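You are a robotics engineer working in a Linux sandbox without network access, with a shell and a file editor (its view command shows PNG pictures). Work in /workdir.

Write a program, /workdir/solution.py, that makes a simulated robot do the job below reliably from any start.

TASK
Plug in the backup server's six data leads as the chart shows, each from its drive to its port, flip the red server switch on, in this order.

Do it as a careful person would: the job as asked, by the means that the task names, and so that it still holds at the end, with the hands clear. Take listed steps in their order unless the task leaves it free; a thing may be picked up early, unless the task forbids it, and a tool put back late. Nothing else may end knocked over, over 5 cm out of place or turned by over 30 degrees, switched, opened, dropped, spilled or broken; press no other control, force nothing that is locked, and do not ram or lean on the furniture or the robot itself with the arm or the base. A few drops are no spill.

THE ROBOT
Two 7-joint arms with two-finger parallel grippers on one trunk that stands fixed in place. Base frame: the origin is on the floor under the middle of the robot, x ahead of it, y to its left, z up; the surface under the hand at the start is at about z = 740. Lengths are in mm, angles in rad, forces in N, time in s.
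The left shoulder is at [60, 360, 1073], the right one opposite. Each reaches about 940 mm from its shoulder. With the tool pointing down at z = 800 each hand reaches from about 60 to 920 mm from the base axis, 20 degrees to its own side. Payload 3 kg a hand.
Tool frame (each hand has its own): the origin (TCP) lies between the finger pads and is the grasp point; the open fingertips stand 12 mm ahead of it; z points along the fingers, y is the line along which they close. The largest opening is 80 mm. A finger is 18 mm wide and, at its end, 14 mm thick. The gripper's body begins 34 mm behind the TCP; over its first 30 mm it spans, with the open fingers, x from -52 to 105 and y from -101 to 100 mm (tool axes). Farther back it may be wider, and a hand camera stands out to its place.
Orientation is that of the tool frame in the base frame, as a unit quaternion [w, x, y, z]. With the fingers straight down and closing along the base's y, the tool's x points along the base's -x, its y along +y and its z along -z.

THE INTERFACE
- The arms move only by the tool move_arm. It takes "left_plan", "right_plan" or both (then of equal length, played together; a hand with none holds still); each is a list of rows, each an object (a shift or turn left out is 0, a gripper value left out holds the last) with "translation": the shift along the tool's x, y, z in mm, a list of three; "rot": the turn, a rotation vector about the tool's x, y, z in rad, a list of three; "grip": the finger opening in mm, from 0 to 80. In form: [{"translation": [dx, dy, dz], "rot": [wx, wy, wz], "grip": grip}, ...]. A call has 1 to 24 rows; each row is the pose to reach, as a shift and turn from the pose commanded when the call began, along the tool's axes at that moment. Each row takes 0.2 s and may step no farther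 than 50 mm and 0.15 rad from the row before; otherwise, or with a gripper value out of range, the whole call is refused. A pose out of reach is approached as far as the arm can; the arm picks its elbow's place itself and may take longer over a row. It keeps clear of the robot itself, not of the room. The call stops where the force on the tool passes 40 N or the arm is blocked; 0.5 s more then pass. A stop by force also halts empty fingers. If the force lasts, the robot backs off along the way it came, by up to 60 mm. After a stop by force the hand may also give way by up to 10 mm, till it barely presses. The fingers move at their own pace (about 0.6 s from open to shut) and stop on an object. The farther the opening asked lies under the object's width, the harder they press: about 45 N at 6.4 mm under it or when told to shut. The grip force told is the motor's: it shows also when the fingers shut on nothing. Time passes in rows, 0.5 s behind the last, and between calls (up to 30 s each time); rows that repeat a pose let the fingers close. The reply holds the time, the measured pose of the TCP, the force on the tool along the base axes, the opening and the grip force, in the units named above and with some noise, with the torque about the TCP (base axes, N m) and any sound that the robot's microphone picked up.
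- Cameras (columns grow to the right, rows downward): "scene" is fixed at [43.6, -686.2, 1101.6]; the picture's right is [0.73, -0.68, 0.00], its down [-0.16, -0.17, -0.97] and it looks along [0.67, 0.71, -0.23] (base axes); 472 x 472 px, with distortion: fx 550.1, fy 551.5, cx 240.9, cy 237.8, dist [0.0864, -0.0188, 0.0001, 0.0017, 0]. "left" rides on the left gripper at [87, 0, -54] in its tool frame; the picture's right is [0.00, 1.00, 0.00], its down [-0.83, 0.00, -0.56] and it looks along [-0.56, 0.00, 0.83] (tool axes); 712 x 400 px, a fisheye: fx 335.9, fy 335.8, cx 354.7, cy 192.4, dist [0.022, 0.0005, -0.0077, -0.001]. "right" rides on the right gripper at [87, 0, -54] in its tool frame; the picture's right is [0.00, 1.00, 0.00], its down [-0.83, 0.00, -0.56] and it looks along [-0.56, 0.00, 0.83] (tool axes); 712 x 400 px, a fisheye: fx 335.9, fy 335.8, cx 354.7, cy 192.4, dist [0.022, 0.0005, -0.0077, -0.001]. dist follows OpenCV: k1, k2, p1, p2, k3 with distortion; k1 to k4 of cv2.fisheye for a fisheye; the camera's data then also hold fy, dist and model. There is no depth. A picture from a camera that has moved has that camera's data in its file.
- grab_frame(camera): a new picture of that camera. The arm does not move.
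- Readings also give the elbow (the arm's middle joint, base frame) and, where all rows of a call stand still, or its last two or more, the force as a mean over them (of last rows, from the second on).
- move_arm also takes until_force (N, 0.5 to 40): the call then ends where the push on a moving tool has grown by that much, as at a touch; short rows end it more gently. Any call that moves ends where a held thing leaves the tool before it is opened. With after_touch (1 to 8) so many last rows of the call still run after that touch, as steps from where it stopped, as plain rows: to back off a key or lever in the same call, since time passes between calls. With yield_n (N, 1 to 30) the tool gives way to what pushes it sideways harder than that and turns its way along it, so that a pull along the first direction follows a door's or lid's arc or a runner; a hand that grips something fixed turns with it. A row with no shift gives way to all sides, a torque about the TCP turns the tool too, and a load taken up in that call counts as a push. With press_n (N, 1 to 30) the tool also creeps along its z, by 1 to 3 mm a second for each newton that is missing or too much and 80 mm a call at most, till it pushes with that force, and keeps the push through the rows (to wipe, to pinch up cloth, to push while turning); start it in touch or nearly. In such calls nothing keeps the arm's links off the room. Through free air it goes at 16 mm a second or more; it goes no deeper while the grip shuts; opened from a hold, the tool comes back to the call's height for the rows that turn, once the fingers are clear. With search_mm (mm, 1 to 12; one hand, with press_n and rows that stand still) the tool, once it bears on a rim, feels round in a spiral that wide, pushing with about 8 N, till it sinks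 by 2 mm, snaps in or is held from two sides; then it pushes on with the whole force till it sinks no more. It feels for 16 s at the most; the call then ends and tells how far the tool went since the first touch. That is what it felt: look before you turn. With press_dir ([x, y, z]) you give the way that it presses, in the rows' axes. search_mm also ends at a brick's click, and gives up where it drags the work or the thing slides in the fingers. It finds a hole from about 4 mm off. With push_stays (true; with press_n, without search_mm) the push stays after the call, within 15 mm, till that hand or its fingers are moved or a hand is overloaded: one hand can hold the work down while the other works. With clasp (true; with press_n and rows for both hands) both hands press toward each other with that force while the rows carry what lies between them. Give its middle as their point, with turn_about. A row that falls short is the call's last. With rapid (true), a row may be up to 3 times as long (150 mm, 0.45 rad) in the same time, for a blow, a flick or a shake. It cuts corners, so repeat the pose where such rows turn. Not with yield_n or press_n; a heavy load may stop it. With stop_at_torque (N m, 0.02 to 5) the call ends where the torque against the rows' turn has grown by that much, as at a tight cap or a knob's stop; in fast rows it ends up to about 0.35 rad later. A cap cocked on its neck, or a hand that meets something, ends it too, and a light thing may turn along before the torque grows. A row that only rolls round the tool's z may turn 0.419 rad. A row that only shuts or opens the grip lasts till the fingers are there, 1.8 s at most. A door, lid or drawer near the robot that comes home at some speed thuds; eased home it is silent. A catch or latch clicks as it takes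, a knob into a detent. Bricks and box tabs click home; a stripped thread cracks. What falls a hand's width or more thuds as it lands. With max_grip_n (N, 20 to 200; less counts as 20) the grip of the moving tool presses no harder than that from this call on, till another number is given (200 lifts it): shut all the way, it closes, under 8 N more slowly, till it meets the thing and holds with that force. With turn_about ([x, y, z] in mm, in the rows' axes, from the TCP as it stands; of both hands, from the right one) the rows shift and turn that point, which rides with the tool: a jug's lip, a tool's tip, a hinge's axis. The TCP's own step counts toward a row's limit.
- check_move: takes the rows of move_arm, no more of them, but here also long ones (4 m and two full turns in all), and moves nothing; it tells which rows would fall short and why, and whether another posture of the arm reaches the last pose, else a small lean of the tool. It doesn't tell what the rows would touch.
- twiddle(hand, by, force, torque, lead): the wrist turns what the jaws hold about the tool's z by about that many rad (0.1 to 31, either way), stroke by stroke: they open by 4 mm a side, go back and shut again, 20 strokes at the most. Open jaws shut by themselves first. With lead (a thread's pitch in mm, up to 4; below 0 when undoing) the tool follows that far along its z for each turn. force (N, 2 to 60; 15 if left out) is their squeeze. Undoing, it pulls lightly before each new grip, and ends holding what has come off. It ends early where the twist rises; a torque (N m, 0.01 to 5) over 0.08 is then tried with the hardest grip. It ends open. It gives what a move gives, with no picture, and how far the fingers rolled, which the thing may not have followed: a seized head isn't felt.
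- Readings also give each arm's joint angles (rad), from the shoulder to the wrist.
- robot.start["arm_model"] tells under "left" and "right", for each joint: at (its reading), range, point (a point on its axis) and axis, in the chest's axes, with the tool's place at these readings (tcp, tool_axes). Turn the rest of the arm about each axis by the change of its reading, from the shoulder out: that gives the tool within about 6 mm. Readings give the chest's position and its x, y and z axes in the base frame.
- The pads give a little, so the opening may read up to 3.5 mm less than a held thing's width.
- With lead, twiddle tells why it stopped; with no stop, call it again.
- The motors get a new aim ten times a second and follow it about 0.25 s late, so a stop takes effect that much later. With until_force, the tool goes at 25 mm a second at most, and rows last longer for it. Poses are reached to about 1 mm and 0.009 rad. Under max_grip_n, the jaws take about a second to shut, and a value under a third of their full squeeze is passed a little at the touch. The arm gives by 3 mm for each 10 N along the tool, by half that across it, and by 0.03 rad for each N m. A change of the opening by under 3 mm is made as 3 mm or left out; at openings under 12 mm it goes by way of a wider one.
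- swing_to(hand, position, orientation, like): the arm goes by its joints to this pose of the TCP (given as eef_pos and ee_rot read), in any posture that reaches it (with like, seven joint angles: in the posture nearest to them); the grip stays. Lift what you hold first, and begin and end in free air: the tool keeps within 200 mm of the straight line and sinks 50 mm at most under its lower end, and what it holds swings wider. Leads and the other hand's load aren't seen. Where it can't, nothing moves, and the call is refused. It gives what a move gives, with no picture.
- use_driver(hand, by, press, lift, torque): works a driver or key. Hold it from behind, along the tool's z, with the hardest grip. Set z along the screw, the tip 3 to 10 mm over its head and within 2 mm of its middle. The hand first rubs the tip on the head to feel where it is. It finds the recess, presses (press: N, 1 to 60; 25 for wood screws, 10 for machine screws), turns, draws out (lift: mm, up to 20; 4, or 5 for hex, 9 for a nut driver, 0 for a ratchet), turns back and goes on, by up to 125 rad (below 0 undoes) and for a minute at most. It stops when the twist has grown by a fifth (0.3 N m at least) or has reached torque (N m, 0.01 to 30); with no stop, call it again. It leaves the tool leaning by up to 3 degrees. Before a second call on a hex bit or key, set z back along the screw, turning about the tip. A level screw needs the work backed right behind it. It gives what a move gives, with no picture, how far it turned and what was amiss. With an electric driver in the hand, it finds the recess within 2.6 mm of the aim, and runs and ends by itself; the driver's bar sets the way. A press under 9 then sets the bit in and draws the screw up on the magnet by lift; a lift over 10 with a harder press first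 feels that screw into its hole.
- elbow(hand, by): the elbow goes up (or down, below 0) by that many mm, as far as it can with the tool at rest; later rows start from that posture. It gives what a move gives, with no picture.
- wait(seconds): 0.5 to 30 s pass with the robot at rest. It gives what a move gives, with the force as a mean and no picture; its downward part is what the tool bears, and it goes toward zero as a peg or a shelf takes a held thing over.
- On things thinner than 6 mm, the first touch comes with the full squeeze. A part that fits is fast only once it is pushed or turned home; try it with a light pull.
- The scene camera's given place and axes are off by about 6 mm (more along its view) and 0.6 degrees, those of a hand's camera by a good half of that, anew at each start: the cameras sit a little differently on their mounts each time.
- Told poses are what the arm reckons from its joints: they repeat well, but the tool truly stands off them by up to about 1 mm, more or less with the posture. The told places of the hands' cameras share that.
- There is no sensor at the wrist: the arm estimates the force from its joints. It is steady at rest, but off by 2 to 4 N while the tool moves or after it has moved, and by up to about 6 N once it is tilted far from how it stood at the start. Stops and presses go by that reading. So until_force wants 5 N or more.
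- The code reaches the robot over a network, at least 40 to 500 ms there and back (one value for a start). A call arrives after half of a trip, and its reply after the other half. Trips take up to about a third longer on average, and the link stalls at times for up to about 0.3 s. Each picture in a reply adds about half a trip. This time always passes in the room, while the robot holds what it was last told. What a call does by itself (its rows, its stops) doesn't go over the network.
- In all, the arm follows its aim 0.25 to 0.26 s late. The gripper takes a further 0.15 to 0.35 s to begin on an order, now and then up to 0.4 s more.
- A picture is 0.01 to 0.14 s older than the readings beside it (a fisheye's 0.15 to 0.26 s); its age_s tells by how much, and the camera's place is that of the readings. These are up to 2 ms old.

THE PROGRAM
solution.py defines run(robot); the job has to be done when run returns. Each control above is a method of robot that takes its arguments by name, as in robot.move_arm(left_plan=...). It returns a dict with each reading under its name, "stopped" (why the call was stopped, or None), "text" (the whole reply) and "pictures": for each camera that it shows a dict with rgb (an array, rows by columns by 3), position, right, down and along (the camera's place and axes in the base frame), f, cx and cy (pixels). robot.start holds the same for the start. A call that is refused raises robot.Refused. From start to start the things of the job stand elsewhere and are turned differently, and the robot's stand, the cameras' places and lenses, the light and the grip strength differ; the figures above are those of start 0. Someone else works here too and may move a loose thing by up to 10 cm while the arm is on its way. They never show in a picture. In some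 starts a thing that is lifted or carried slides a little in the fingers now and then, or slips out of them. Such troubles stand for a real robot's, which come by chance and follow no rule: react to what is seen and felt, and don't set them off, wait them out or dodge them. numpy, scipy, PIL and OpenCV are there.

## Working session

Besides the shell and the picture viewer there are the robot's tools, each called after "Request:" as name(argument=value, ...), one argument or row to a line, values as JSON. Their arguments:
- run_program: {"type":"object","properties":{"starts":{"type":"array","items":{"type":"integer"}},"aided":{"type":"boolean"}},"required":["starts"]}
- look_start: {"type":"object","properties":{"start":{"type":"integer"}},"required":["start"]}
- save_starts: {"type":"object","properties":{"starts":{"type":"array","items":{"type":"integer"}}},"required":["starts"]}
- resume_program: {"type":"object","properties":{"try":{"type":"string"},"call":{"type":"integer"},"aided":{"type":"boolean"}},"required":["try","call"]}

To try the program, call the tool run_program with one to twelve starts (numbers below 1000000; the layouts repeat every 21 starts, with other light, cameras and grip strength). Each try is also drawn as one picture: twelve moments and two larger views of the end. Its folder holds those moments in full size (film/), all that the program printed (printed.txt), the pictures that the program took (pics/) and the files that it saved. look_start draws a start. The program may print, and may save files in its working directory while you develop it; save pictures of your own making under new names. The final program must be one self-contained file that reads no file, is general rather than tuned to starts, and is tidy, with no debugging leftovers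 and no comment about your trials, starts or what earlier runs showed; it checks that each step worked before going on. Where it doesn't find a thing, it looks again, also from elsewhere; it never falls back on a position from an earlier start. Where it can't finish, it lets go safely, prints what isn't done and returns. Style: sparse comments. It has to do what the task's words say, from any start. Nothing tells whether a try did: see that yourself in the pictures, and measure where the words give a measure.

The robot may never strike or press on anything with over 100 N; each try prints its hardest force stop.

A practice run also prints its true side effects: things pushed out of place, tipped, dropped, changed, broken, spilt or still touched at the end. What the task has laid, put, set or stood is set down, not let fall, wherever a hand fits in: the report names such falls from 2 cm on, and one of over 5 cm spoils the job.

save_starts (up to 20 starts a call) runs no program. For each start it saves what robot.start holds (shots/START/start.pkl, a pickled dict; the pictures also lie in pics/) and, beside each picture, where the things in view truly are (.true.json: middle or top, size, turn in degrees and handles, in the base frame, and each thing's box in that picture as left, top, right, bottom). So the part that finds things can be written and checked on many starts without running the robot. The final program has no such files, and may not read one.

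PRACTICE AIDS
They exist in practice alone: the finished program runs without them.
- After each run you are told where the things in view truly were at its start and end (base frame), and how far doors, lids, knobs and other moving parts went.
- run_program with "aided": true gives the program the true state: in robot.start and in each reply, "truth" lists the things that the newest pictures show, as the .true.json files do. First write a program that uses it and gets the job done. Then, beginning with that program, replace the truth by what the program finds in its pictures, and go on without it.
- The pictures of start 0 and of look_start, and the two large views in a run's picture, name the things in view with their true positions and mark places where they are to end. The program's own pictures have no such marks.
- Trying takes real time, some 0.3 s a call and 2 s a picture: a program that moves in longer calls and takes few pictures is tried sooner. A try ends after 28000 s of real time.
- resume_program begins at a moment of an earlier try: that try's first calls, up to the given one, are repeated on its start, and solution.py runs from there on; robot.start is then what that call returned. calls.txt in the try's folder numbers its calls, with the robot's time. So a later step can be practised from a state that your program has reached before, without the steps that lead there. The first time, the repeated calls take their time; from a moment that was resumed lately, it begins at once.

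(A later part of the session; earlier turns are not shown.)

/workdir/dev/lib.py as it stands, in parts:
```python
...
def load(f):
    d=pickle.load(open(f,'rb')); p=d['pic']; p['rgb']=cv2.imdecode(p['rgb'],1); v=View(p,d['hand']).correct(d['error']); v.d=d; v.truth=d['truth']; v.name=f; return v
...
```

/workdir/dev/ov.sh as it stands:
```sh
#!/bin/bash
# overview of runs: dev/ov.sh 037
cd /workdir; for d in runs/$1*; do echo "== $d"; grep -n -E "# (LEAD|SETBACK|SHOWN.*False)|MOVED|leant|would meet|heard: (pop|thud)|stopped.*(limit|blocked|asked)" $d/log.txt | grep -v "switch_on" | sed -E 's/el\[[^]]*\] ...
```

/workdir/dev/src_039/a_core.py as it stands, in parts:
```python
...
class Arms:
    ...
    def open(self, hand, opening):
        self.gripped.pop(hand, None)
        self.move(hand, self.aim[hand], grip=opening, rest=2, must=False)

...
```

Request:
run_program(
  starts=[42,47,57,56,76,24,27,25],
  aided=true,
)

```text
start 42: the program ran to its end; ended at 88 s after 67 calls; force stops 0; side effects: none; picture: runs/043_start42/film.png
truly, at the start (base frame, mm): red data lead middle [552.0, 209.0, 743.0]; red plug middle [449.0, 239.0, 746.0], turned -98.0 degrees; red plug middle [442.0, 192.0, 746.0], turned -98.0 degrees; yellow data lead middle [603.0, -272.0, 743.0]; yellow plug middle [510.0, -216.0, 746.0], turned -112.0 degrees; yellow plug middle [493.0, -261.0, 746.0], turned -112.0 degrees; green data lead middle [682.0, 455.0, 744.0]; green plug middle [603.0, 533.0, 746.0], turned -125.0 degrees; green plug middle [587.0, 499.0, 746.0], turned -128.0 degrees; blue data lead middle [778.0, -306.0, 743.0]; blue plug middle [669.0, -317.0, 746.0], turned -71.0 degrees; blue plug middle [684.0, -363.0, 746.0], turned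 -71.0 degrees; white data lead middle [703.0, 378.0, 744.0]; white plug middle [597.0, 381.0, 746.0], turned -78.0 degrees; white plug middle [597.0, 341.0, 746.0], turned -84.0 degrees; purple data lead middle [582.0, -53.0, 743.0]
truly, at the end (base frame, mm): red data lead middle [552.0, 209.0, 743.0]; red plug middle [449.0, 239.0, 746.0], turned -98.0 degrees; red plug middle [442.0, 192.0, 746.0], turned -98.0 degrees; yellow data lead middle [603.0, -272.0, 743.0]; yellow plug middle [510.0, -216.0, 746.0], turned -112.0 degrees; yellow plug middle [493.0, -261.0, 746.0], turned -112.0 degrees; green data lead middle [607.0, 436.0, 745.0]; green plug middle [588.0, 552.0, 746.0], turned -157.0 degrees; green plug middle [503.0, 491.0, 746.0], turned -130.0 degrees; blue data lead middle [778.0, -306.0, 743.0]; blue plug middle [669.0, -317.0, 746.0], turned -71.0 degrees; blue plug middle [684.0, -363.0, 746.0], turned -71.0 degrees; white data lead middle [694.0, 390.0, 744.0]; white plug middle [587.0, 378.0, 746.0], turned -69.0 degrees; white plug middle [597.0, 341.0, 746.0], turned -80.0 degrees; purple data lead middle [582.0, -53.0, 743.0]
truly, parts that move: red server switch turns from 0 (shut) to 26 (open) degrees: -0 at the start, -0 to -0 on the way, -0 at the end
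Not done: move_arm was refused: 80.1 is not a number from 0 to 80. The leads may be incomplete, and the server is not known to be on.

start 47: the program ran to its end; ended at 1354 s after 722 calls; force stops 1, the hardest at 40 N; side effects: none; picture: runs/043_start47/film.png
truly, at the start (base frame, mm): red data lead middle [542.0, 169.0, 743.0]; red plug middle [435.0, 154.0, 746.0], turned -73.0 degrees; red plug middle [449.0, 108.0, 746.0], turned -73.0 degrees; yellow data lead middle [535.0, -308.0, 743.0]; yellow plug middle [434.0, -275.0, 746.0], turned -53.0 degrees; yellow plug middle [463.0, -314.0, 746.0], turned -53.0 degrees; green data lead middle [598.0, 365.0, 743.0]; green plug middle [516.0, 437.0, 746.0], turned -119.0 degrees; green plug middle [493.0, 395.0, 746.0], turned -119.0 degrees; blue data lead middle [686.0, -485.0, 743.0]; blue plug middle [576.0, -485.0, 746.0], turned -77.0 degrees; blue plug middle [587.0, -532.0, 746.0], turned -77.0 degrees; white data lead middle [578.0, 243.0, 743.0]; white plug middle [474.0, 209.0, 746.0], turned -59.0 degrees; white plug middle [498.0, 168.0, 746.0], turned -59.0 degrees; purple data lead middle [675.0, -284.0, 743.0]
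truly, at the end (base frame, mm): red data lead middle [714.0, -36.0, 877.0]; red plug middle [762.0, 30.0, 870.0], turned 177.0 degrees; red plug middle [623.0, -5.0, 792.0], turned -2.0 degrees; yellow data lead middle [710.0, -86.0, 878.0]; yellow plug middle [761.0, -10.0, 870.0], turned -4.0 degrees; yellow plug middle [621.0, -86.0, 792.0], turned -4.0 degrees; green data lead middle [690.0, -48.0, 848.0]; green plug middle [760.0, -50.0, 870.0], turned 176.0 degrees; green plug middle [625.0, 34.0, 792.0], turned -4.0 degrees; blue data lead middle [692.0, -108.0, 838.0]; blue plug middle [759.0, -90.0, 870.0], turned 0.0 degrees; blue plug middle [618.0, -166.0, 792.0], turned 0.0 degrees; white data lead middle [717.0, -44.0, 885.0]; white plug middle [622.0, -46.0, 792.0], turned -180.0 degrees; white plug middle [758.0, -130.0, 870.0], turned -1.0 degrees; purple data lead middle [698.0, -98.0, 903.0]
truly, parts that move: red server switch turns from 0 (shut) to 26 (open) degrees: -0 at the start, -0 to -0 on the way, -0 at the end
switch truth [] 16
All six leads are plugged in, and the server is on.

start 57: the program ran to its end; ended at 2265 s after 1205 calls; force stops 1, the hardest at 40 N; side effects: none; picture: runs/043_start57/film.png
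truly, at the start (base frame, mm): red data lead middle [489.0, -10.0, 743.0]; red plug middle [412.0, 69.0, 746.0], turned -123.0 degrees; red plug middle [386.0, 29.0, 746.0], turned -123.0 degrees; yellow data lead middle [561.0, -418.0, 743.0]; yellow plug middle [460.0, -370.0, 746.0], turned -99.0 degrees; yellow plug middle [453.0, -425.0, 746.0], turned -106.0 degrees; green data lead middle [534.0, 318.0, 744.0]; green plug middle [443.0, 384.0, 746.0], turned -112.0 degrees; green plug middle [430.0, 337.0, 746.0], turned -113.0 degrees; blue data lead middle [537.0, -443.0, 744.0]; blue plug middle [434.0, -480.0, 746.0], turned -57.0 degrees; blue plug middle [460.0, -521.0, 746.0], turned -58.0 degrees; white data lead middle [565.0, 240.0, 744.0]; white plug middle [467.0, 283.0, 747.0], turned -94.0 degrees; white plug middle [454.0, 239.0, 746.0], turned -103.0 degrees; purple data lead middle [509.0, -263.0, 743.0]
truly, at the end (base frame, mm): red data lead middle [689.0, -89.0, 881.0]; red plug middle [741.0, -21.0, 870.0], turned 178.0 degrees; red plug middle [602.0, -57.0, 792.0], turned -2.0 degrees; yellow data lead middle [678.0, -102.0, 855.0]; yellow plug middle [599.0, -137.0, 792.0], turned 178.0 degrees; yellow plug middle [740.0, -61.0, 870.0], turned 177.0 degrees; green data lead middle [674.0, -82.0, 838.0]; green plug middle [604.0, -17.0, 792.0], turned 176.0 degrees; green plug middle [739.0, -101.0, 870.0], turned 177.0 degrees; blue data lead middle [656.0, -124.0, 865.0]; blue plug middle [597.0, -217.0, 792.0], turned 0.0 degrees; blue plug middle [737.0, -141.0, 870.0], turned 0.0 degrees; white data lead middle [429.0, 335.0, 764.0]; white plug middle [445.0, 235.0, 751.0], turned 95.0 degrees; white plug middle [431.0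, 227.0, 748.0], turned 132.0 degrees; purple data lead middle [689.0, -153.0, 899.0]
Not done: the white lead is not plugged in: the white plug was not seen from close by.
Not done: the switch was left off.

start 56: the program ran to its end; ended at 1511 s after 971 calls; force stops 1, the hardest at 46 N; side effects: none; picture: runs/043_start56/film.png
truly, at the start (base frame, mm): red data lead middle [567.0, 102.0, 743.0]; red plug middle [459.0, 86.0, 746.0], turned -69.0 degrees; red plug middle [476.0, 41.0, 746.0], turned -69.0 degrees; yellow data lead middle [650.0, -378.0, 743.0]; yellow plug middle [542.0, -396.0, 746.0], turned -68.0 degrees; yellow plug middle [561.0, -441.0, 746.0], turned -68.0 degrees; green data lead middle [630.0, 280.0, 743.0]; green plug middle [541.0, 344.0, 746.0], turned -113.0 degrees; green plug middle [522.0, 300.0, 746.0], turned -113.0 degrees; blue data lead middle [552.0, -488.0, 743.0]; blue plug middle [443.0, -474.0, 746.0], turned -85.0 degrees; blue plug middle [448.0, -522.0, 746.0], turned -85.0 degrees; white data lead middle [665.0, 185.0, 743.0]; white plug middle [568.0, 235.0, 746.0], turned -105.0 degrees; white plug middle [556.0, 189.0, 746.0], turned -105.0 degrees; purple data lead middle [567.0, -260.0, 743.0]
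truly, at the end (base frame, mm): red data lead middle [701.0, -18.0, 839.0]; red plug middle [630.0, -76.0, 792.0], turned -168.0 degrees; red plug middle [758.0, -10.0, 870.0], turned -171.0 degrees; yellow data lead middle [748.0, -142.0, 893.0]; yellow plug middle [765.0, -50.0, 870.0], turned -171.0 degrees; yellow plug middle [646.0, -155.0, 792.0], turned 11.0 degrees; green data lead middle [706.0, -99.0, 842.0]; green plug middle [773.0, -89.0, 870.0], turned -171.0 degrees; green plug middle [622.0, -37.0, 792.0], turned 9.0 degrees; blue data lead middle [718.0, -161.0, 836.0]; blue plug middle [780.0, -128.0, 870.0], turned 13.0 degrees; blue plug middle [661.0, -233.0, 792.0], turned 13.0 degrees; white data lead middle [737.0, -89.0, 867.0]; white plug middle [639.0, -115.0, 792.0], turned -167.0 degrees; white plug middle [788.0, -167.0, 870.0], turned 12.0 degrees; purple data lead middle [732.0, -146.0, 877.0]
switch truth [] 16
All six leads are plugged in, and the server is on.

start 76: the program ran to its end; ended at 1594 s after 761 calls; force stops 0; side effects: none; picture: runs/043_start76/film.png
truly, at the start (base frame, mm): red data lead middle [602.0, 91.0, 743.0]; red plug middle [519.0, 163.0, 746.0], turned -119.0 degrees; red plug middle [496.0, 121.0, 746.0], turned -119.0 degrees; yellow data lead middle [623.0, -396.0, 743.0]; yellow plug middle [518.0, -366.0, 746.0], turned -93.0 degrees; yellow plug middle [515.0, -414.0, 746.0], turned -93.0 degrees; green data lead middle [537.0, 353.0, 743.0]; green plug middle [433.0, 321.0, 746.0], turned -60.0 degrees; green plug middle [456.0, 279.0, 746.0], turned -60.0 degrees; blue data lead middle [739.0, -629.0, 743.0]; blue plug middle [670.0, -543.0, 746.0], turned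 -128.0 degrees; blue plug middle [640.0, -581.0, 746.0], turned -128.0 degrees; white data lead middle [718.0, 298.0, 743.0]; white plug middle [609.0, 287.0, 746.0], turned -72.0 degrees; white plug middle [624.0, 242.0, 746.0], turned -72.0 degrees; purple data lead middle [578.0, -228.0, 743.0]
truly, at the end (base frame, mm): red data lead middle [752.0, -41.0, 870.0]; red plug middle [809.0, 25.0, 870.0], turned 178.0 degrees; red plug middle [671.0, -11.0, 792.0], turned -2.0 degrees; yellow data lead middle [770.0, -97.0, 877.0]; yellow plug middle [808.0, -15.0, 870.0], turned 177.0 degrees; yellow plug middle [668.0, -91.0, 792.0], turned -4.0 degrees; green data lead middle [740.0, -35.0, 837.0]; green plug middle [671.0, 29.0, 792.0], turned 176.0 degrees; green plug middle [807.0, -55.0, 870.0], turned 176.0 degrees; blue data lead middle [741.0, -104.0, 842.0]; blue plug middle [666.0, -170.0, 792.0], turned -180.0 degrees; blue plug middle [806.0, -95.0, 870.0], turned 0.0 degrees; white data lead middle [739.0, -85.0, 844.0]; white plug middle [804.0, -134.0, 870.0], turned -1.0 degrees; white plug middle [669.0, -50.0, 792.0], turned -1.0 degrees; purple data lead middle [745.0, -144.0, 843.0]
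switch truth [] 16
All six leads are plugged in, and the server is on.

start 24: the program ran to its end; ended at 1314 s after 710 calls; force stops 1, the hardest at 40 N; side effects: none; picture: runs/043_start24/film.png
truly, at the start (base frame, mm): red data lead middle [543.0, 94.0, 743.0]; red plug middle [435.0, 85.0, 746.0], turned -76.0 degrees; red plug middle [447.0, 39.0, 746.0], turned -76.0 degrees; yellow data lead middle [739.0, -409.0, 743.0]; yellow plug middle [636.0, -372.0, 746.0], turned -97.0 degrees; yellow plug middle [630.0, -420.0, 746.0], turned -97.0 degrees; green data lead middle [670.0, 424.0, 743.0]; green plug middle [570.0, 379.0, 746.0], turned -53.0 degrees; green plug middle [599.0, 341.0, 746.0], turned -53.0 degrees; blue data lead middle [517.0, -428.0, 743.0]; blue plug middle [413.0, -462.0, 746.0], turned -59.0 degrees; blue plug middle [438.0, -503.0, 746.0], turned -59.0 degrees; white data lead middle [725.0, 249.0, 743.0]; white plug middle [616.0, 250.0, 746.0], turned -78.0 degrees; white plug middle [625.0, 204.0, 746.0], turned -78.0 degrees; purple data lead middle [546.0, -273.0, 743.0]
truly, at the end (base frame, mm): red data lead middle [714.0, -44.0, 867.0]; red plug middle [620.0, -22.0, 792.0], turned 176.0 degrees; red plug middle [760.0, 12.0, 870.0], turned -4.0 degrees; yellow data lead middle [724.0, -104.0, 872.0]; yellow plug middle [758.0, -28.0, 870.0], turned 176.0 degrees; yellow plug middle [617.0, -102.0, 792.0], turned -4.0 degrees; green data lead middle [692.0, -66.0, 845.0]; green plug middle [622.0, 18.0, 792.0], turned 176.0 degrees; green plug middle [756.0, -68.0, 870.0], turned -4.0 degrees; blue data lead middle [690.0, -143.0, 836.0]; blue plug middle [755.0, -108.0,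 870.0], turned -1.0 degrees; blue plug middle [614.0, -182.0, 792.0], turned -2.0 degrees; white data lead middle [693.0, -89.0, 846.0]; white plug middle [751.0, -146.0, 872.0], turned -2.0 degrees; white plug middle [619.0, -62.0, 792.0], turned -1.0 degrees; purple data lead middle [693.0, -186.0, 839.0]
truly, parts that move: red server switch turns from 0 (shut) to 26 (open) degrees: -0 at the start, -0 to -0 on the way, -0 at the end
switch truth [] 16
All six leads are plugged in, and the server is on.

start 27: the program ran to its end; ended at 1181 s after 785 calls; force stops 0; side effects: none; picture: runs/043_start27/film.png
truly, at the start (base frame, mm): red data lead middle [630.0, 116.0, 743.0]; red plug middle [524.0, 141.0, 746.0], turned -91.0 degrees; red plug middle [523.0, 93.0, 746.0], turned -91.0 degrees; yellow data lead middle [589.0, -316.0, 743.0]; yellow plug middle [480.0, -307.0, 746.0], turned -82.0 degrees; yellow plug middle [487.0, -355.0, 746.0], turned -82.0 degrees; green data lead middle [655.0, 270.0, 743.0]; green plug middle [577.0, 347.0, 746.0], turned -122.0 degrees; green plug middle [552.0, 306.0, 746.0], turned -122.0 degrees; blue data lead middle [554.0, -415.0, 743.0]; blue plug middle [445.0, -425.0, 746.0], turned -72.0 degrees; blue plug middle [460.0, -471.0, 746.0], turned -72.0 degrees; white data lead middle [587.0, 282.0, 746.0]; white plug middle [475.0, 274.0, 746.0], turned -53.0 degrees; white plug middle [504.0, 236.0, 746.0], turned -53.0 degrees; purple data lead middle [744.0, -313.0, 743.0]
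truly, at the end (base frame, mm): red data lead middle [645.0, -71.0, 878.0]; red plug middle [690.0, 3.0, 870.0], turned -174.0 degrees; red plug middle [557.0, -52.0, 792.0], turned 6.0 degrees; yellow data lead middle [667.0, -125.0, 877.0]; yellow plug middle [695.0, -37.0, 870.0], turned -173.0 degrees; yellow plug middle [566.0, -131.0, 792.0], turned 5.0 degrees; green data lead middle [632.0, -87.0, 851.0]; green plug middle [699.0, -77.0, 870.0], turned -175.0 degrees; green plug middle [553.0, -12.0, 792.0], turned 4.0 degrees; blue data lead middle [623.0, -111.0, 864.0]; blue plug middle [575.0, -211.0, 792.0], turned 8.0 degrees; blue plug middle [703.0, -116.0, 870.0], turned 7.0 degrees; white data lead middle [653.0, -81.0, 899.0]; white plug middle [562.0, -92.0, 792.0], turned -173.0 degrees; white plug middle [707.0, -156.0, 870.0], turned 8.0 degrees; purple data lead middle [652.0, -134.0, 883.0]
switch truth [] 16
All six leads are plugged in, and the server is on.

start 25: the program ran to its end; ended at 1422 s after 785 calls; force stops 0; side effects: none; picture: runs/043_start25/film.png
truly, at the start (base frame, mm): red data lead middle [636.0, 187.0, 743.0]; red plug middle [528.0, 171.0, 746.0], turned -69.0 degrees; red plug middle [545.0, 126.0, 746.0], turned -69.0 degrees; yellow data lead middle [726.0, -405.0, 743.0]; yellow plug middle [620.0, -381.0, 746.0], turned -90.0 degrees; yellow plug middle [619.0, -429.0, 746.0], turned -90.0 degrees; green data lead middle [696.0, 282.0, 743.0]; green plug middle [611.0, 351.0, 746.0], turned -117.0 degrees; green plug middle [590.0, 309.0, 746.0], turned -117.0 degrees; blue data lead middle [643.0, -471.0, 743.0]; blue plug middle [540.0, -427.0, 746.0], turned -95.0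 degrees; blue plug middle [536.0, -475.0, 746.0], turned -95.0 degrees; white data lead middle [718.0, 146.0, 743.0]; white plug middle [611.0, 165.0, 746.0], turned -88.0 degrees; white plug middle [613.0, 117.0, 746.0], turned -87.0 degrees; purple data lead middle [830.0, -330.0, 743.0]
truly, at the end (base frame, mm): red data lead middle [669.0, -74.0, 877.0]; red plug middle [732.0, -13.0, 870.0], turned 171.0 degrees; red plug middle [589.0, -32.0, 792.0], turned -10.0 degrees; yellow data lead middle [676.0, -131.0, 878.0]; yellow plug middle [726.0, -53.0, 870.0], turned 172.0 degrees; yellow plug middle [577.0, -111.0, 792.0], turned -10.0 degrees; green data lead middle [650.0, -85.0, 851.0]; green plug middle [719.0, -92.0, 870.0], turned 170.0 degrees; green plug middle [596.0, 8.0, 792.0], turned -11.0 degrees; blue data lead middle [640.0, -107.0, 864.0]; blue plug middle [565.0, -190.0, 792.0], turned -7.0 degrees; blue plug middle [714.0, -132.0, 870.0], turned -8.0 degrees; white data lead middle [675.0, -81.0, 893.0]; white plug middle [584.0, -71.0, 792.0], turned 171.0 degrees; white plug middle [707.0, -171.0, 870.0], turned -9.0 degrees; purple data lead middle [659.0, -137.0, 893.0]
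switch truth [] 16
All six leads are plugged in, and the server is on.
```

```bash
cd /workdir && dev/ov.sh 043 24
```

```text
== runs/043_start24
15:green 123:blue 235:yellow 340:red 453:white 
559: 997.5 wpress move r p[ 754 -154  876] hd87 ln54 w16.5 F[-2  1  3]  heard: snap | | stopped in row 4 (right hand): the force on the tool passed its limit at 40 N 
578:purple 
== runs/043_start25
15:  48.9 survey move l p[ 636 -207 1061] hd0 ln44 w79.9 F[-1  3 -1]  left hand out of reach, approached as far as the arm can: row 14 (row 14: the arm would meet the other arm; short by 17.0 mm and 0.035 rad)
17:green 130:blue 249:yellow 347:red 477:white 
601:   # FOLLOW 163 n 109 d [-1.7 -5.8 -0.4] [ 0.3  2.9 -0.4] yaw -3.7 MOVED [-5.1 -7.8  0. ]
624:purple 
== runs/043_start27
15:green 131:blue 254:yellow 353:red 463:white 625:purple 
== runs/043_start42
15:green 
27:  58.3 ghoist move l p[532 456 948] hd-53 ln0 w0.0 F[0 0 0]  heard: thud | stopped in row 9 (left hand): the held thing left the tool
28:   # SETBACK hoist the plug slipped out of the left hand
33:   # SETBACK withdraw move_arm was refused: 80.1 is not a number from 0 to 80
38:   # SETBACK withdraw move_arm was refused: 80.1 is not a number from 0 to 80
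43:   # SETBACK withdraw move_arm was refused: 80.1 is not a number from 0 to 80
48:   # SETBACK withdraw move_arm was refused: 80.1 is not a number from 0 to 80
53:   # SETBACK withdraw move_arm was refused: 80.1 is not a number from 0 to 80
58:   # SETBACK withdraw move_arm was refused: 80.1 is not a number from 0 to 80

== runs/043_start47
15:green 122:blue 233:yellow 359:red 460:white 590:purple 
697:1284.6 ppress move l p[ 613 -126  800] hd-1 ln47 w11.2 F[0 1 0]  the left tool went since the first touch: [1.6, -0.3, -9.0] | heard: snap | | stopped in row 8 (left hand): the force on the tool passed its 

== runs/043_start56
15:green 133:blue 258:yellow 
334:   # SETBACK to_drive a move ended early: out of reach
338:   # SETBACK let_hang a move ended early: out of reach
342:   # SETBACK let_hang a move ended early: out of reach
346:   # SETBACK let_hang a move ended early: out of reach
350:   # SETBACK let_hang a move ended early: out of reach
354:   # SETBACK let_hang a move ended early: out of reach
361: 505.0 yset_down move l p[ 793  -17 1012] hd-88 ln27 w50.2 F[-1  1 -2]  heard: thud
362: 506.5 yset_down move r p[ 638 -198 1038] hd81 ln7 w49.9 F[-1  0  2]  heard: thud
378:red 491:white 
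614:   # FOLLOW 159 n 336 d [-0.8 -4.8  3.2] [-0.7 -5.4  3.2] yaw 0.26 MOVED [-0.6 -5.4  0. ]
675:purple 
775:   # FOLLOW 189 n 288 d [ 0.1  4.2 -0.4] [ 0.   4.9 -0.4] yaw -0.31 MOVED [-0.1  4.9  0. ]
809:yellow 
852:1289.9 ydraw_out move r p[ 423 -420  789] hd41 ln20 w17.0 F[2 4 0]  stopped in row 17 (right hand): the force on the tool changed by as much as was asked
859:   # SETBACK draw_out a move ended early: out of reach
863:1307.8 yhoist move r p[ 411 -430  820] hd42 ln1 w17.0 F[ 3  4 -1]  | stopped in row 4 (right hand): the force on the tool passed its limit at 46 N 
864:   # SETBACK hoist a move ended early: stopped in row 4 (right hand): the force on the tool passed its limit at 46 N 
948:   # FOLLOW 232 n 29 d [ 3.9 -2.8  0.4] [3.4 0.2 0.4] yaw -1.25 MOVED [-28.3 -33.6   0. ]

== runs/043_start57
15:green 127:blue 
240: 431.2 bpress move l p[ 591 -217  799] hd-2 ln48 w11.2 F[-1 -2  0]  the left tool went since the first touch: [3.3, -0.2, -9.1] | heard: snap | | stopped in row 8 (left hand): the force on the tool passed i
246:yellow 
256: 467.7 ypick move r p[ 453 -352  764] hd-79 ln0 w25.2 F[0 0 1]  | stopped in row 8 (right hand): the force on the tool changed by as much as was asked
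347:red 458:white 
497:   # SETBACK home_in the white plug was not seen from close by
543:   # SETBACK home_in the white plug was not seen from close by
589:1089.4 wpick move r p[ 447 -221  760] hd-169 ln0 w24.8 F[0 0 4]  | stopped in row 9 (right hand): the force on the tool changed by as much as was asked
594:1097.7 wpick move r p[ 417 -227  764] hd-169 ln0 w14.8 F[-1  1  2]  | stopped in row 7 (right hand): the force on the tool changed by as much as was asked
596:   # SETBACK pick the white plug was not taken
641:   # SETBACK home_in the white plug was not seen from close by
686:1282.7 wpick move l p[434 233 769] hd68 ln0 w25.2 F[ 1 -2  2]  | stopped in row 6 (left hand): the force on the tool changed by as much as was asked
691:1290.4 wpick move l p[444 257 769] hd67 ln0 w15.2 F[ 1 -3  3]  | stopped in row 5 (left hand): the force on the tool changed by as much as was asked
693:   # SETBACK pick the white plug was not taken
738:   # SETBACK home_in the white plug was not seen from close by
754:purple 893:white 
932:   # SETBACK home_in the white plug was not seen from close by
978:   # SETBACK home_in the white plug was not seen from close by
1024:   # SETBACK home_in the white plug was not seen from close by
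1069:   # SETBACK home_in the white plug was not seen from close by
1115:2096.2 wpick move l p[647  66 768] hd-40 ln1 w24.8 F[ 0 -4  0]  | stopped in row 7 (left hand): the force on the tool changed by as much as was asked
1117:   # SETBACK pick the white plug was not taken
1163:   # SETBACK home_in the white plug was not seen from close by

== runs/043_start76
15:green 125:blue 
185:   # SETBACK let_hang the plug slipped out of the left hand
286:yellow 388:red 
401: 815.8 rdraw_out move l p[434 221 784] hd-28 ln20 w16.0 F[ 0 -1  1]  stopped in row 8 (left hand): the force on the tool changed by as much as was asked
516:white 629:purple 
```

```bash
cd /workdir && cat dev/ctx.sh; sed -n 15,70p runs/043_start42/log.txt | sed -E 's/el\[[^]]*\] q\[[^]]*\]//' | cut -c1-220
```

```text
#!/bin/bash
# ctx.sh run_start pattern before [nth] : log lines before the nth match
n=$(grep -nE "$2" /workdir/runs/$1/log.txt | sed -n "${4:-1}p" | cut -d: -f1)
sed -n "$((n-$3>0?n-$3:1)),$((n+${A:-0}))p" /workdir/runs/$1/log.txt | sed -E 's/stops so far.*//; s/; the commanded pose.*//; s/\(the readings are from after the stop\)//; s/ out of reach, approached as far as the arm can//' | { if [ -z "$Q" ]; then sed -E 's/ el\[[^]]*\] q\[[^]]*\]//'; else cat; fi; } | cut -c1-${W:-230}
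   # LEAD green
  40.4 gpick swin l p[ 470  384 1070] hd-0 ln8 w80.1 F[-1  0  0]  
  41.2 gpick swin r p[ 470 -350 1070] hd-0 ln8 w80.1 F[0 0 1]  
   # TABLE 15 [(0.96, [586.0, 499.0], 'd[-0.9  0.2 -0.1] yaw-1 tilt90/90'), (0.92, [603.0, 532.0], 'd[-0.3 -0.3 -0.1] yaw-1 tilt90/90')]
   # TABLE 16 []
  45.6 ghome_in swin l p[ 587  440 1040] hd-39 ln0 w80.1 F[ 0 -1  1]  
  47.1 ghome_in move l p[ 587  440 1040] hd-39 ln0 w25.2 F[-1  0  0]  
  49.1 ghome_in move l p[586 499 835] hd-39 ln0 w25.2 F[0 0 0]  
   # TABLE 17 [(0.95, [603.0, 533.0], 'd[-0.2 -0.2 -0.1] yaw-0 tilt90/90'), (0.93, [587.0, 499.0], 'd[-0.5  0.1 -0.1] yaw-0 tilt90/90'), (0.5, [595.0, 492.0], 'd[ 7.9 -6.6 -0.1] yaw0 tilt90/90')]
  51.7 gpick move l p[586 498 777] hd-39 ln0 w25.2 F[0 0 1]  
  54.2 gpick move l p[586 498 755] hd-39 ln0 w25.2 F[0 0 2]  
  55.9 gpick move l p[586 498 755] hd-39 ln0 w15.9 F[0 0 2]  
  58.3 ghoist move l p[532 456 948] hd-53 ln0 w0.0 F[0 0 0]  heard: thud | stopped in row 9 (left hand): the held thing left the tool; the commanded pose is now the measured one
   # SETBACK hoist the plug slipped out of the left hand
  60.0 gwithdraw move l p[532 456 948] hd-53 ln0 w30.0 F[0 1 0]  
  65.9 grise move l p[ 532  456 1070] hd-53 ln0 w30.0 F[ 0  1 -1]  
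  68.3 grise swin l p[ 470  383 1070] hd-0 ln8 w30.0 F[-1  0  0]  
  68.3 gwithdraw move r p[ 470 -350 1070] hd-0 ln8 w80.1 F[-1 -1  0]  
   # SETBACK withdraw move_arm was refused: 80.1 is not a number from 0 to 80
  69.8 gwithdraw move l p[ 470  383 1070] hd-0 ln8 w30.0 F[-1  1  0]  
  71.2 grise move l p[ 470  383 1070] hd-0 ln8 w30.0 F[-1  1  0]  
  72.1 grise swin l p[ 470  383 1070] hd-0 ln8 w30.0 F[-1  0  0]  
  72.1 gwithdraw move r p[ 470 -350 1070] hd-0 ln8 w80.1 F[-1  0  0]  
   # SETBACK withdraw move_arm was refused: 80.1 is not a number from 0 to 80
  73.6 gwithdraw move l p[ 470  383 1070] hd-0 ln8 w30.0 F[-1  1  0]  
  75.1 grise move l p[ 470  383 1070] hd-0 ln8 w30.0 F[-1  1  0]  
  76.0 grise swin l p[ 470  383 1070] hd-0 ln8 w30.0 F[-1  1  0]  
  76.0 gwithdraw move r p[ 470 -350 1070] hd-0 ln8 w80.1 F[-1  0  0]  
   # SETBACK withdraw move_arm was refused: 80.1 is not a number from 0 to 80
  77.4 gwithdraw move l p[ 470  383 1070] hd-0 ln8 w30.0 F[-1  1  0]  
  78.9 grise move l p[ 470  383 1070] hd-0 ln8 w30.0 F[-1  1  0]  
  79.8 grise swin l p[ 470  383 1070] hd-0 ln8 w30.0 F[-1  1  0]  
  79.8 gwithdraw move r p[ 470 -350 1070] hd-0 ln8 w80.1 F[-1  0  0]  
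   # SETBACK withdraw move_arm was refused: 80.1 is not a number from 0 to 80
  81.3 gwithdraw move l p[ 470  383 1070] hd-0 ln8 w30.0 F[-1  0  0]  
  82.8 grise move l p[ 470  383 1070] hd-0 ln8 w30.0 F[-1  1  0]  
  83.7 grise swin l p[ 470  383 1070] hd-0 ln8 w30.0 F[-1  1  0]  
  83.7 gwithdraw move r p[ 470 -350 1070] hd-0 ln8 w80.1 F[-1  0  0]  
   # SETBACK withdraw move_arm was refused: 80.1 is not a number from 0 to 80
  85.1 gwithdraw move l p[ 470  383 1070] hd-0 ln8 w30.0 F[-1  0  0]  
  86.6 grise move l p[ 470  383 1070] hd-0 ln8 w30.0 F[-1  0  0]  
  87.5 grise swin l p[ 470  383 1070] hd-0 ln8 w30.0 F[-1  0  0]  
  87.5 gwithdraw move r p[ 470 -350 1070] hd-0 ln8 w80.1 F[-1  0  0]  
   # SETBACK withdraw move_arm was refused: 80.1 is not a number from 0 to 80
```

```bash
cd /workdir && Q=1 A=45 W=260 dev/ctx.sh 043_start56 "SETBACK to_drive" 8; grep -n REACH runs/043_start56/log.txt | cut -c1-300 | head
```

```text
 484.5 yto_drive move r p[ 398 -142 1005] hd90 ln50 w12.2 F[0 2 0] el[  29 -326 1396] q[-0.1 -0.3  0.4  2.7  1.2  1.1 -2. ] 
 487.7 yto_drive move l p[ 400  110 1089] hd-90 ln25 w16.0 F[-1  0 -1] el[  12  441 1386] q[ 0.8 -0.5 -0.3  2.6  0.3  0.8 -1.2] 
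 487.7 yto_drive move r p[ 400 -110 1090] hd90 ln25 w12.2 F[-1  0  0] el[ -55 -299 1373] q[-0.1 -0.6  0.6  2.6  0.8  1.1 -1.6] 
 488.6 yto_drive elbo l p[ 400  110 1090] hd-90 ln25 w16.0 F[ 0 -1  0] el[  12  441 1386] q[ 0.8 -0.5 -0.3  2.6  0.3  0.8 -1.2] left hand: row 1
 493.3 yto_drive move l p[ 794  -16 1017] hd-90 ln20 w16.0 F[-2 -2 -2] el[ 356  235 1129] q[ 0.4  1.1 -0.   0.5  0.3  1.4 -1.2] 
 493.3 yto_drive move r p[ 760 -228 1040] hd90 ln0 w12.2 F[-2  1  1] el[ 302 -366 1292] q[-0.2  0.6  0.5  1.4 -0.3  1.3 -1.2] 
   # FOLLOW 95 n 412 d [-0.8 -0.9  0.3] [-0.9 -0.8  0.3] yaw -0.03 
 495.5 yto_drive move l p[ 797  -16 1010] hd-88 ln27 w16.0 F[0 0 0] el[ 367  250 1058] q[ 0.4  1.4 -0.1  0.1  0.6  1.5 -1.2] left hand: row 2 (row 2: joint 4 at its end (1 is at the shoulder); short by 8.0 mm and 0.14 rad)
   # SETBACK to_drive a move ended early: out of reach
   # REACH False left [ 804.  -16. 1019.] left hand would fall short: row 1 (row 1: joint 4 at its end (1 is at the shoulder); short by 10.0 mm and 0.401 rad; another posture of the arm reaches the last pose)
 496.4 ylet_hang move l p[ 797  -17 1010] hd-88 ln27 w16.0 F[ 1 -1 -1] el[ 369  254 1058] q[ 0.4  1.4 -0.2  0.1  0.7  1.5 -1.2] left hand: row 1 (row 1: joint 4 at its end (1 is at the shoulder); short by 24.0 mm and 0.0 rad)
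 496.4 ylet_hang move r p[ 740 -222 1042] hd90 ln1 w12.2 F[0 0 1] el[ 285 -369 1309] q[-0.2  0.5  0.5  1.5 -0.3  1.2 -1.2] left hand: row 1 (row 1: joint 4 at its end (1 is at the shoulder); short by 24.0 mm and 0.0 rad)
   # SETBACK let_hang a move ended early: out of reach
   # REACH False left [ 804.  -16. 1019.] left hand would fall short: row 1 (row 1: joint 4 at its end (1 is at the shoulder); short by 11.0 mm and 0.401 rad; another posture of the arm reaches the last pose)
 497.4 ylet_hang move l p[ 796  -17 1011] hd-88 ln27 w16.0 F[-2 -2 -1] el[ 370  258 1062] q[ 0.4  1.4 -0.3  0.1  0.7  1.5 -1.2] left hand: row 1 (row 1: joint 4 at its end (1 is at the shoulder); short by 24.0 mm and 0.0 rad)
 497.4 ylet_hang move r p[ 719 -216 1046] hd90 ln3 w12.2 F[-2 -1  0] el[ 268 -371 1324] q[-0.3  0.5  0.6  1.6 -0.2  1.2 -1.2] left hand: row 1 (row 1: joint 4 at its end (1 is at the shoulder); short by 24.0 mm and 0.0 rad)
   # SETBACK let_hang a move ended early: out of reach
   # REACH False left [ 804.  -16. 1019.] left hand would fall short: row 1 (row 1: joint 4 at its end (1 is at the shoulder); short by 10.0 mm and 0.401 rad; another posture of the arm reaches the last pose)
 498.5 ylet_hang move l p[ 796  -17 1012] hd-88 ln27 w16.0 F[-2  0 -3] el[ 370  259 1060] q[ 0.4  1.4 -0.3  0.1  0.7  1.5 -1.2] left hand: row 1 (row 1: joint 4 at its end (1 is at the shoulder); short by 24.0 mm and 0.0 rad)
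 498.5 ylet_hang move r p[ 700 -208 1048] hd90 ln4 w12.2 F[-2 -1  0] el[ 252 -370 1337] q[-0.3  0.4  0.6  1.7 -0.2  1.1 -1.2] left hand: row 1 (row 1: joint 4 at its end (1 is at the shoulder); short by 24.0 mm and 0.0 rad)
   # SETBACK let_hang a move ended early: out of reach
   # REACH False left [ 804.  -16. 1019.] left hand would fall short: row 1 (row 1: joint 4 at its end (1 is at the shoulder); short by 10.0 mm and 0.401 rad; another posture of the arm reaches the last pose)
 499.4 ylet_hang move l p[ 796  -16 1011] hd-88 ln27 w16.0 F[-2 -1 -2] el[ 372  263 1062] q[ 0.4  1.4 -0.4  0.1  0.8  1.5 -1.2] left hand: row 1 (row 1: joint 4 at its end (1 is at the shoulder); short by 24.0 mm and 0.0 rad)
 499.4 ylet_hang move r p[ 682 -204 1050] hd90 ln5 w12.2 F[0 0 0] el[ 236 -368 1348] q[-0.3  0.3  0.6  1.7 -0.1  1.1 -1.3] left hand: row 1 (row 1: joint 4 at its end (1 is at the shoulder); short by 24.0 mm and 0.0 rad)
   # SETBACK let_hang a move ended early: out of reach
   # REACH False left [ 804.  -16. 1019.] left hand would fall short: row 1 (row 1: joint 4 at its end (1 is at the shoulder); short by 10.0 mm and 0.401 rad; another posture of the arm reaches the last pose)
 500.4 ylet_hang move l p[ 795  -16 1012] hd-88 ln27 w16.0 F[-2  1 -1] el[ 373  268 1067] q[ 0.4  1.4 -0.5  0.1  0.9  1.5 -1.2] left hand: row 1 (row 1: joint 4 at its end (1 is at the shoulder); short by 24.0 mm and 0.0 rad)
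 500.4 ylet_hang move r p[ 666 -197 1053] hd90 ln7 w12.2 F[0 0 2] el[ 222 -365 1357] q[-0.3  0.3  0.6  1.8 -0.1  1.1 -1.3] left hand: row 1 (row 1: joint 4 at its end (1 is at the shoulder); short by 24.0 mm and 0.0 rad)
   # SETBACK let_hang a move ended early: out of reach
 501.2 yset_down move l p[ 795  -16 1012] hd-88 ln27 w16.0 F[ 0  0 -2] el[ 374  269 1066] q[ 0.4  1.4 -0.5  0.1  0.9  1.5 -1.2] left hand: row 1 (row 1: joint 4 at its end (1 is at the shoulder); short by 24.0 mm and 0.0 rad)
 501.2 yset_down move r p[ 651 -193 1055] hd90 ln8 w12.2 F[ 0  0 -2] el[ 207 -362 1365] q[-0.4  0.2  0.6  1.9 -0.   1.  -1.3] left hand: row 1 (row 1: joint 4 at its end (1 is at the shoulder); short by 24.0 mm and 0.0 rad)
 502.0 yset_down move l p[ 794  -16 1013] hd-88 ln27 w16.0 F[-2  0 -2] el[ 375  273 1068] q[ 0.4  1.4 -0.6  0.1  1.   1.5 -1.2] left hand: row 1 (row 1: joint 4 at its end (1 is at the shoulder); short by 19.0 mm and 0.105 rad)
 502.0 yset_down move r p[ 644 -196 1052] hd85 ln7 w12.2 F[1 0 1] el[ 199 -359 1368] q[-0.4  0.2  0.6  1.9 -0.   1.  -1.2] left hand: row 1 (row 1: joint 4 at its end (1 is at the shoulder); short by 19.0 mm and 0.105 rad)
 503.2 yset_down move l p[ 793  -16 1012] hd-88 ln27 w16.0 F[-1  0  0] el[ 376  278 1068] q[ 0.4  1.4 -0.6  0.1  1.   1.5 -1.2] left hand: row 1 (row 1: joint 4 at its end (1 is at the shoulder); short by 19.0 mm and 0.087 rad)
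 503.2 yset_down move r p[ 638 -198 1038] hd81 ln7 w12.2 F[-1  0  2] el[ 197 -358 1370] q[-0.3  0.2  0.6  2.  -0.   1.  -1.1] left hand: row 1 (row 1: joint 4 at its end (1 is at the shoulder); short by 19.0 mm and 0.087 rad)
 505.0 yset_down move l p[ 793  -17 1012] hd-88 ln27 w50.2 F[-1  1 -2] el[ 375  275 1072] q[ 0.4  1.4 -0.6  0.1  1.   1.5 -1.2] heard: thud
 506.5 yset_down move r p[ 638 -198 1038] hd81 ln7 w49.9 F[-1  0  2] el[ 197 -358 1370] q[-0.4  0.2  0.6  2.  -0.   1.  -1.1] heard: thud
 507.7 ywithdraw move l p[ 793  -17 1012] hd-88 ln27 w50.2 F[-1  1 -2] el[ 375  275 1072] q[ 0.4  1.4 -0.6  0.1  1.   1.5 -1.2] 
 521.0 yrise move l p[ 794  236 1071] hd-88 ln27 w50.2 F[ 0 -1 -1] el[ 316  282 1260] q[ 0.5  0.8 -0.7  1.2  1.   1.5 -1.8] 
 524.2 yrise swin l p[ 470  350 1070] hd-0 ln8 w50.2 F[-1 -2 -1] el[  34  361 1399] q[ 0.  -0.3 -0.   2.4  0.   1.2  0. ] 
 525.4 ywithdraw move r p[ 638 -198 1038] hd81 ln7 w49.9 F[-1  0  1] el[ 197 -358 1370] q[-0.3  0.2  0.6  2.  -0.   1.  -1.1] 
 533.7 yrise move r p[ 638 -350 1070] hd81 ln7 w49.9 F[-2  1  1] el[ 168 -374 1381] q[-0.5  0.1  0.5  2.   0.1  1.1 -1.5] 
 536.2 yrise swin r p[ 469 -451 1070] hd-0 ln8 w49.9 F[1 0 0] el[  44 -357 1399] q[-0.2 -0.3 -0.   2.4 -0.   1.2 -0.2] 
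 539.4 yoverview move l p[592 -58 912] hd0 ln27 w50.2 F[-1 -1 -1] el[ 242  240 1316] q[ 0.5  0.5  0.2  1.9 -0.8  0.5  1.4] 
 541.5 yoverview move l p[616  15 960] hd-33 ln21 w50.2 F[-1 -1 -1] el[ 241  316 1342] q[ 0.   0.4  0.6  2.1 -0.4  0.4  0.3] 
 543.4 yoverview move l p[ 679  -29 1017] hd-4 ln7 w50.2 F[-1  0 -1] el[ 285  268 1291] q[ 0.2  0.6  0.4  1.4 -0.3  1.1  0.7] 
 546.0 yoverview swin l p[ 470  350 1070] hd0 ln8 w50.2 F[-1 -1 -2] el[  35  361 1399] q[ 0.  -0.3 -0.   2.4  0.   1.2  0. ] 
 548.5 yoverview move r p[ 610 -166  914] hd18 ln27 w49.9 F[-1 -1  0] el[ 214 -321 1358] q[ 0.2  0.3  0.1  2.4 -0.4  0.   0.3] 
 550.6 yoverview move r p[ 654 -229  962] hd50 ln20 w49.9 F[-1  1 -1] el[ 218 -398 1356] q[-0.6  0.3  0.8  2.2  0.   0.5 -0.8] 
 552.5 yoverview move r p[ 702 -167 1019] hd21 ln7 w49.9 F[-1  0  0] el[ 253 -355 1336] q[-0.2  0.4  0.6  1.8 -0.3  0.9  0.1] 
 554.6 yoverview swin r p[ 470 -451 1070] hd0 ln8 w49.9 F[-1  1  0] el[  44 -357 1399] q[-0.2 -0.3 -0.   2.4 -0.   1.2 -0.2] 
   # FOLLOW 101 n 1737 d [ 0.2 -0.  -0.3] [ 0.2 -0.  -0.3] yaw 0.01 
   # LEAD red
 557.7 rpick swin l p[ 470  350 1070] hd0 ln8 w50.2 F[ 0  1 -3] el[  35  361 1399] q[ 0.  -0.3 -0.   2.4  0.   1.2  0. ] 
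104:   # REACH False left [ 803.  -57. 1017.] left hand would fall short: row 1 (row 1: the arm is stretched; short by 25.0 mm and 0.0 rad; no clear posture reaches the last pose from here; it does with the tool turned by [0.0, -0.489, 0.175] rad about the base axes)
335:   # REACH False left [ 804.  -16. 1019.] left hand would fall short: row 1 (row 1: joint 4 at its end (1 is at the shoulder); short by 10.0 mm and 0.401 rad; another posture of the arm reaches the last pose)
339:   # REACH False left [ 804.  -16. 1019.] left hand would fall short: row 1 (row 1: joint 4 at its end (1 is at the shoulder); short by 11.0 mm and 0.401 rad; another posture of the arm reaches the last pose)
343:   # REACH False left [ 804.  -16. 1019.] left hand would fall short: row 1 (row 1: joint 4 at its end (1 is at the shoulder); short by 10.0 mm and 0.401 rad; another posture of the arm reaches the last pose)
347:   # REACH False left [ 804.  -16. 1019.] left hand would fall short: row 1 (row 1: joint 4 at its end (1 is at the shoulder); short by 10.0 mm and 0.401 rad; another posture of the arm reaches the last pose)
351:   # REACH False left [ 804.  -16. 1019.] left hand would fall short: row 1 (row 1: joint 4 at its end (1 is at the shoulder); short by 10.0 mm and 0.401 rad; another posture of the arm reaches the last pose)
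```

```bash
cd /workdir && A=22 W=260 dev/ctx.sh 043_start24 "wpress move r p\[ 754" 22; grep -n "SHOWN white" runs/043_start24/log.txt; python3 - <<'E'
import pickle,glob
last=None
for x in sorted(glob.glob('runs/043_start24/[0-9]*.pk'))[120:]:
    d=pickle.load(open(x,'rb'))
    w=[(t['centre'],t.get('yaw'),t.get('tilt')) for t in d['truth'] or [] if t['name']=='white plug']
    if len(w)==2 and w!=last: print(x[-20:],d['time'],w); last=w
E
```

```text
   # shares [0.93, 0.82, 0.95] d[-0.2  0.1 -0.9] yaw2 tilt16/16
   # HANG 141 [-2. -2. -0.] d[-0.2  0.1 -0.9] yaw2 tilt16/16 bend [15. -8.  5.]
   # TWIST 0
 955.7 wcatch swin l p[416  44 937] hd-114 ln48 w50.1 F[-1  0  1] 
 956.8 wcatch move l p[416  44 938] hd-114 ln48 w50.1 F[-1  0  1] 
   # NEAR 142 [0.92, 0.82, 0.94, 0.96] d[-0.1  0.2 -0.9] yaw1 tilt15/16
 959.5 wcatch move l p[398   4 937] hd-115 ln48 w50.1 F[0 0 0] 
   # AROUND 143 moved [-0.3  0.2 -0. ] d[-0.  -0.2 -0.8] yaw0 tilt16/16
 962.4 wcatch move l p[398   4 937] hd-115 ln48 w12.0 F[ 0  0 -1] 
   # HELD 144 left off [-1.  -0.8  0.2] lean 46 w 12.0 True d[-1.  -1.3 -1. ] yaw-0 tilt15/16
 964.8 wto_drive move l p[398  95 984] hd-115 ln48 w12.0 F[ 0 -1  0] 
 967.3 wto_drive move l p[ 400  110 1090] hd-90 ln25 w12.0 F[0 1 0] 
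 967.3 wto_drive move r p[ 400 -110 1090] hd90 ln25 w16.5 F[0 1 2] 
 971.2 wto_drive move l p[ 694   55 1039] hd-90 ln0 w12.0 F[ 0  1 -2] 
 971.2 wto_drive move r p[ 754 -153 1014] hd90 ln20 w16.5 F[0 0 0] 
   # FOLLOW 146 n 284 d [-0.3  0.2 -1.1] [-0.3  0.1 -1.1] yaw 0.04 
 975.8 wto_drive move r p[ 754 -152  905] hd88 ln50 w16.5 F[-1  1  2] 
   # HELD 147 right off [ 0.9 -0.6 -1.1] lean 50 w 16.5 True d[ 0.8 -0.8 -1.7] yaw-2 tilt0/0
 978.1 winsert move r p[ 755 -152  889] hd88 ln50 w16.5 F[0 1 6] 
 980.6 wpress move r p[ 755 -152  885] hd88 ln50 w16.5 F[-4  1 25] 
 981.8 wpress move r p[ 755 -152  885] hd88 ln50 w16.5 F[ 3  2 13] 
   # PRESS right {'press_n': 25} False depth 0.1
 987.4 wpress move r p[ 754 -152  878] hd87 ln48 w16.5 F[0 1 2] the right tool went since the first touch: [-1.0, 0.3, -6.2] | stopped in row 8 (right hand): it sank and bears again, or is held from two sides
 988.6 wpress move r p[ 754 -152  878] hd87 ln48 w16.5 F[-2  0  8] 
   # PRESS right {'press_n': 28, 'search_mm': 2.5} False depth 6.6
 991.0 wpress move r p[ 754 -153  878] hd87 ln53 w16.5 F[-9  1 29] 
 992.3 wpress move r p[ 754 -153  878] hd87 ln53 w16.5 F[-1  3 17] 
   # PRESS right {'press_n': 30} False depth 6.7
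 994.7 wpress move r p[ 754 -150  878] hd87 ln44 w16.5 F[-6  0 30] 
 996.0 wpress move r p[ 754 -150  878] hd87 ln44 w16.5 F[ 0  0 23] 
   # PRESS right {'press_n': 30} False depth 7.6
 997.5 wpress move r p[ 754 -154  876] hd87 ln54 w16.5 F[-2  1  3] heard: snap | 
 998.7 wpress move r p[ 754 -154  876] hd87 ln54 w16.5 F[-4  0 14] 
   # PRESS right {'press_n': 30} True depth 8.3
1001.4 wleave move r p[ 754 -154  876] hd87 ln54 w30.6 F[0 0 2] 
1010.4 wrise move r p[ 754 -169 1064] hd87 ln54 w30.6 F[1 1 0] 
1013.7 wrise swin r p[ 470 -432 1070] hd-0 ln8 w30.6 F[-1  0  0] 
1017.2 wto_port move l p[ 543  -58 1018] hd-3 ln10 w12.0 F[ 1  0 -2] 
   # FOLLOW 148 n 328 d [ 0.5  0.5 -0.2] [ 0.5  0.7 -0.2] yaw -0.07 
1020.5 wto_port move l p[543 -58 878] hd-2 ln47 w12.0 F[ 1 -1  0] 
1023.0 wto_port move l p[613 -62 828] hd-2 ln47 w12.0 F[0 0 0] 
   # HELD 149 left off [-0.8 -0.8  0.6] lean 46 w 12.0 True d[ 1.5  0.2 -1.4] yaw0 tilt1/1
   # PORT [-0.2  0.1]
1025.4 winsert move l p[614 -62 811] hd-2 ln47 w12.0 F[ 1 -1 -1] 
1027.8 wpress move l p[614 -61 799] hd-2 ln47 w12.0 F[-7  7 25] heard: snap | 
710:   # SHOWN white [137.9 -60.  858. ] True
711:   # SHOWN white [  0.   20.  779.7] True
rt24/121l_wsearch.pk 826.8 [([616.0, 250.0, 746.0], -78.0, 90), ([625.0, 204.0, 746.0], -78.0, 90)]
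t24/124r_whanging.pk 862.0 [([409.0, 211.0, 931.0], 10.0, 4), ([400.0, 267.0, 1276.0], -179.0, 90)]
t24/125r_whanging.pk 865.1 [([409.0, 203.0, 931.0], 9.0, 3), ([400.0, 267.0, 1276.0], -180.0, 90)]
t24/126r_whanging.pk 868.2 [([409.0, 203.0, 931.0], 9.0, 3), ([400.0, 268.0, 1276.0], -180.0, 90)]
t24/127r_whanging.pk 878.1 [([408.0, 4.0, 931.0], 9.0, 3), ([399.0, 68.0, 1276.0], -180.0, 90)]
t24/128r_whanging.pk 881.4 [([408.0, 4.0, 931.0], 9.0, 3), ([400.0, 68.0, 1276.0], -180.0, 90)]
art24/130r_wcatch.pk 888.9 [([408.0, 3.0, 931.0], 9.0, 2), ([400.0, 68.0, 1276.0], -180.0, 90)]
t24/132r_winspect.pk 894.1 [([408.0, 3.0, 931.0], 8.0, 2), ([400.0, 68.0, 1276.0], -180.0, 90)]
t24/133l_whanging.pk 914.8 [([400.0, -269.0, 1243.0], 1.0, 50), ([395.0, -213.0, 929.0], -165.0, 17)]
t24/134l_whanging.pk 917.9 [([400.0, -269.0, 1243.0], 1.0, 50), ([396.0, -208.0, 929.0], -164.0, 16)]
t24/136l_whanging.pk 931.0 [([400.0, -69.0, 1243.0], 1.0, 50), ([396.0, -9.0, 928.0], -164.0, 16)]
t24/139l_whanging.pk 946.3 [([448.0, -36.0, 1245.0], 49.0, 50), ([398.0, -2.0, 930.0], -116.0, 16)]
t24/144l_winspect.pk 962.4 [([448.0, -36.0, 1245.0], 49.0, 50), ([398.0, -2.0, 930.0], -115.0, 16)]
24/145l_wto_drive.pk 971.2 [([754.0, -152.0, 1007.0], 1.0, 30), ([693.0, 56.0, 1031.0], -90.0, 46)]
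t24/147r_winspect.pk 975.8 [([754.0, -148.0, 899.0], 0.0, 0), ([693.0, 57.0, 1031.0], -90.0, 46)]
t24/148l_wto_port.pk 1017.2 [([752.0, -146.0, 872.0], -2.0, 6), ([542.0, -59.0, 1009.0], -3.0, 36)]
t24/149l_winspect.pk 1023.0 [([752.0, -146.0, 872.0], -2.0, 6), ([617.0, -63.0, 821.0], -3.0, 1)]
rt24/150l_psearch.pk 1050.1 [([752.0, -146.0, 872.0], -2.0, 6), ([619.0, -62.0, 792.0], -2.0, 0)]
t24/174l_pto_port.pk 1235.1 [([752.0, -146.0, 872.0], -2.0, 7), ([619.0, -62.0, 792.0], -2.0, 0)]
24/176l_poverview.pk 1267.8 [([752.0, -146.0, 872.0], -2.0, 7), ([619.0, -62.0, 792.0], -1.0, 0)]
4/182r_pswitch_on.pk 1299.1 [([751.0, -146.0, 872.0], -2.0, 7), ([619.0, -62.0, 792.0], -1.0, 0)]
```

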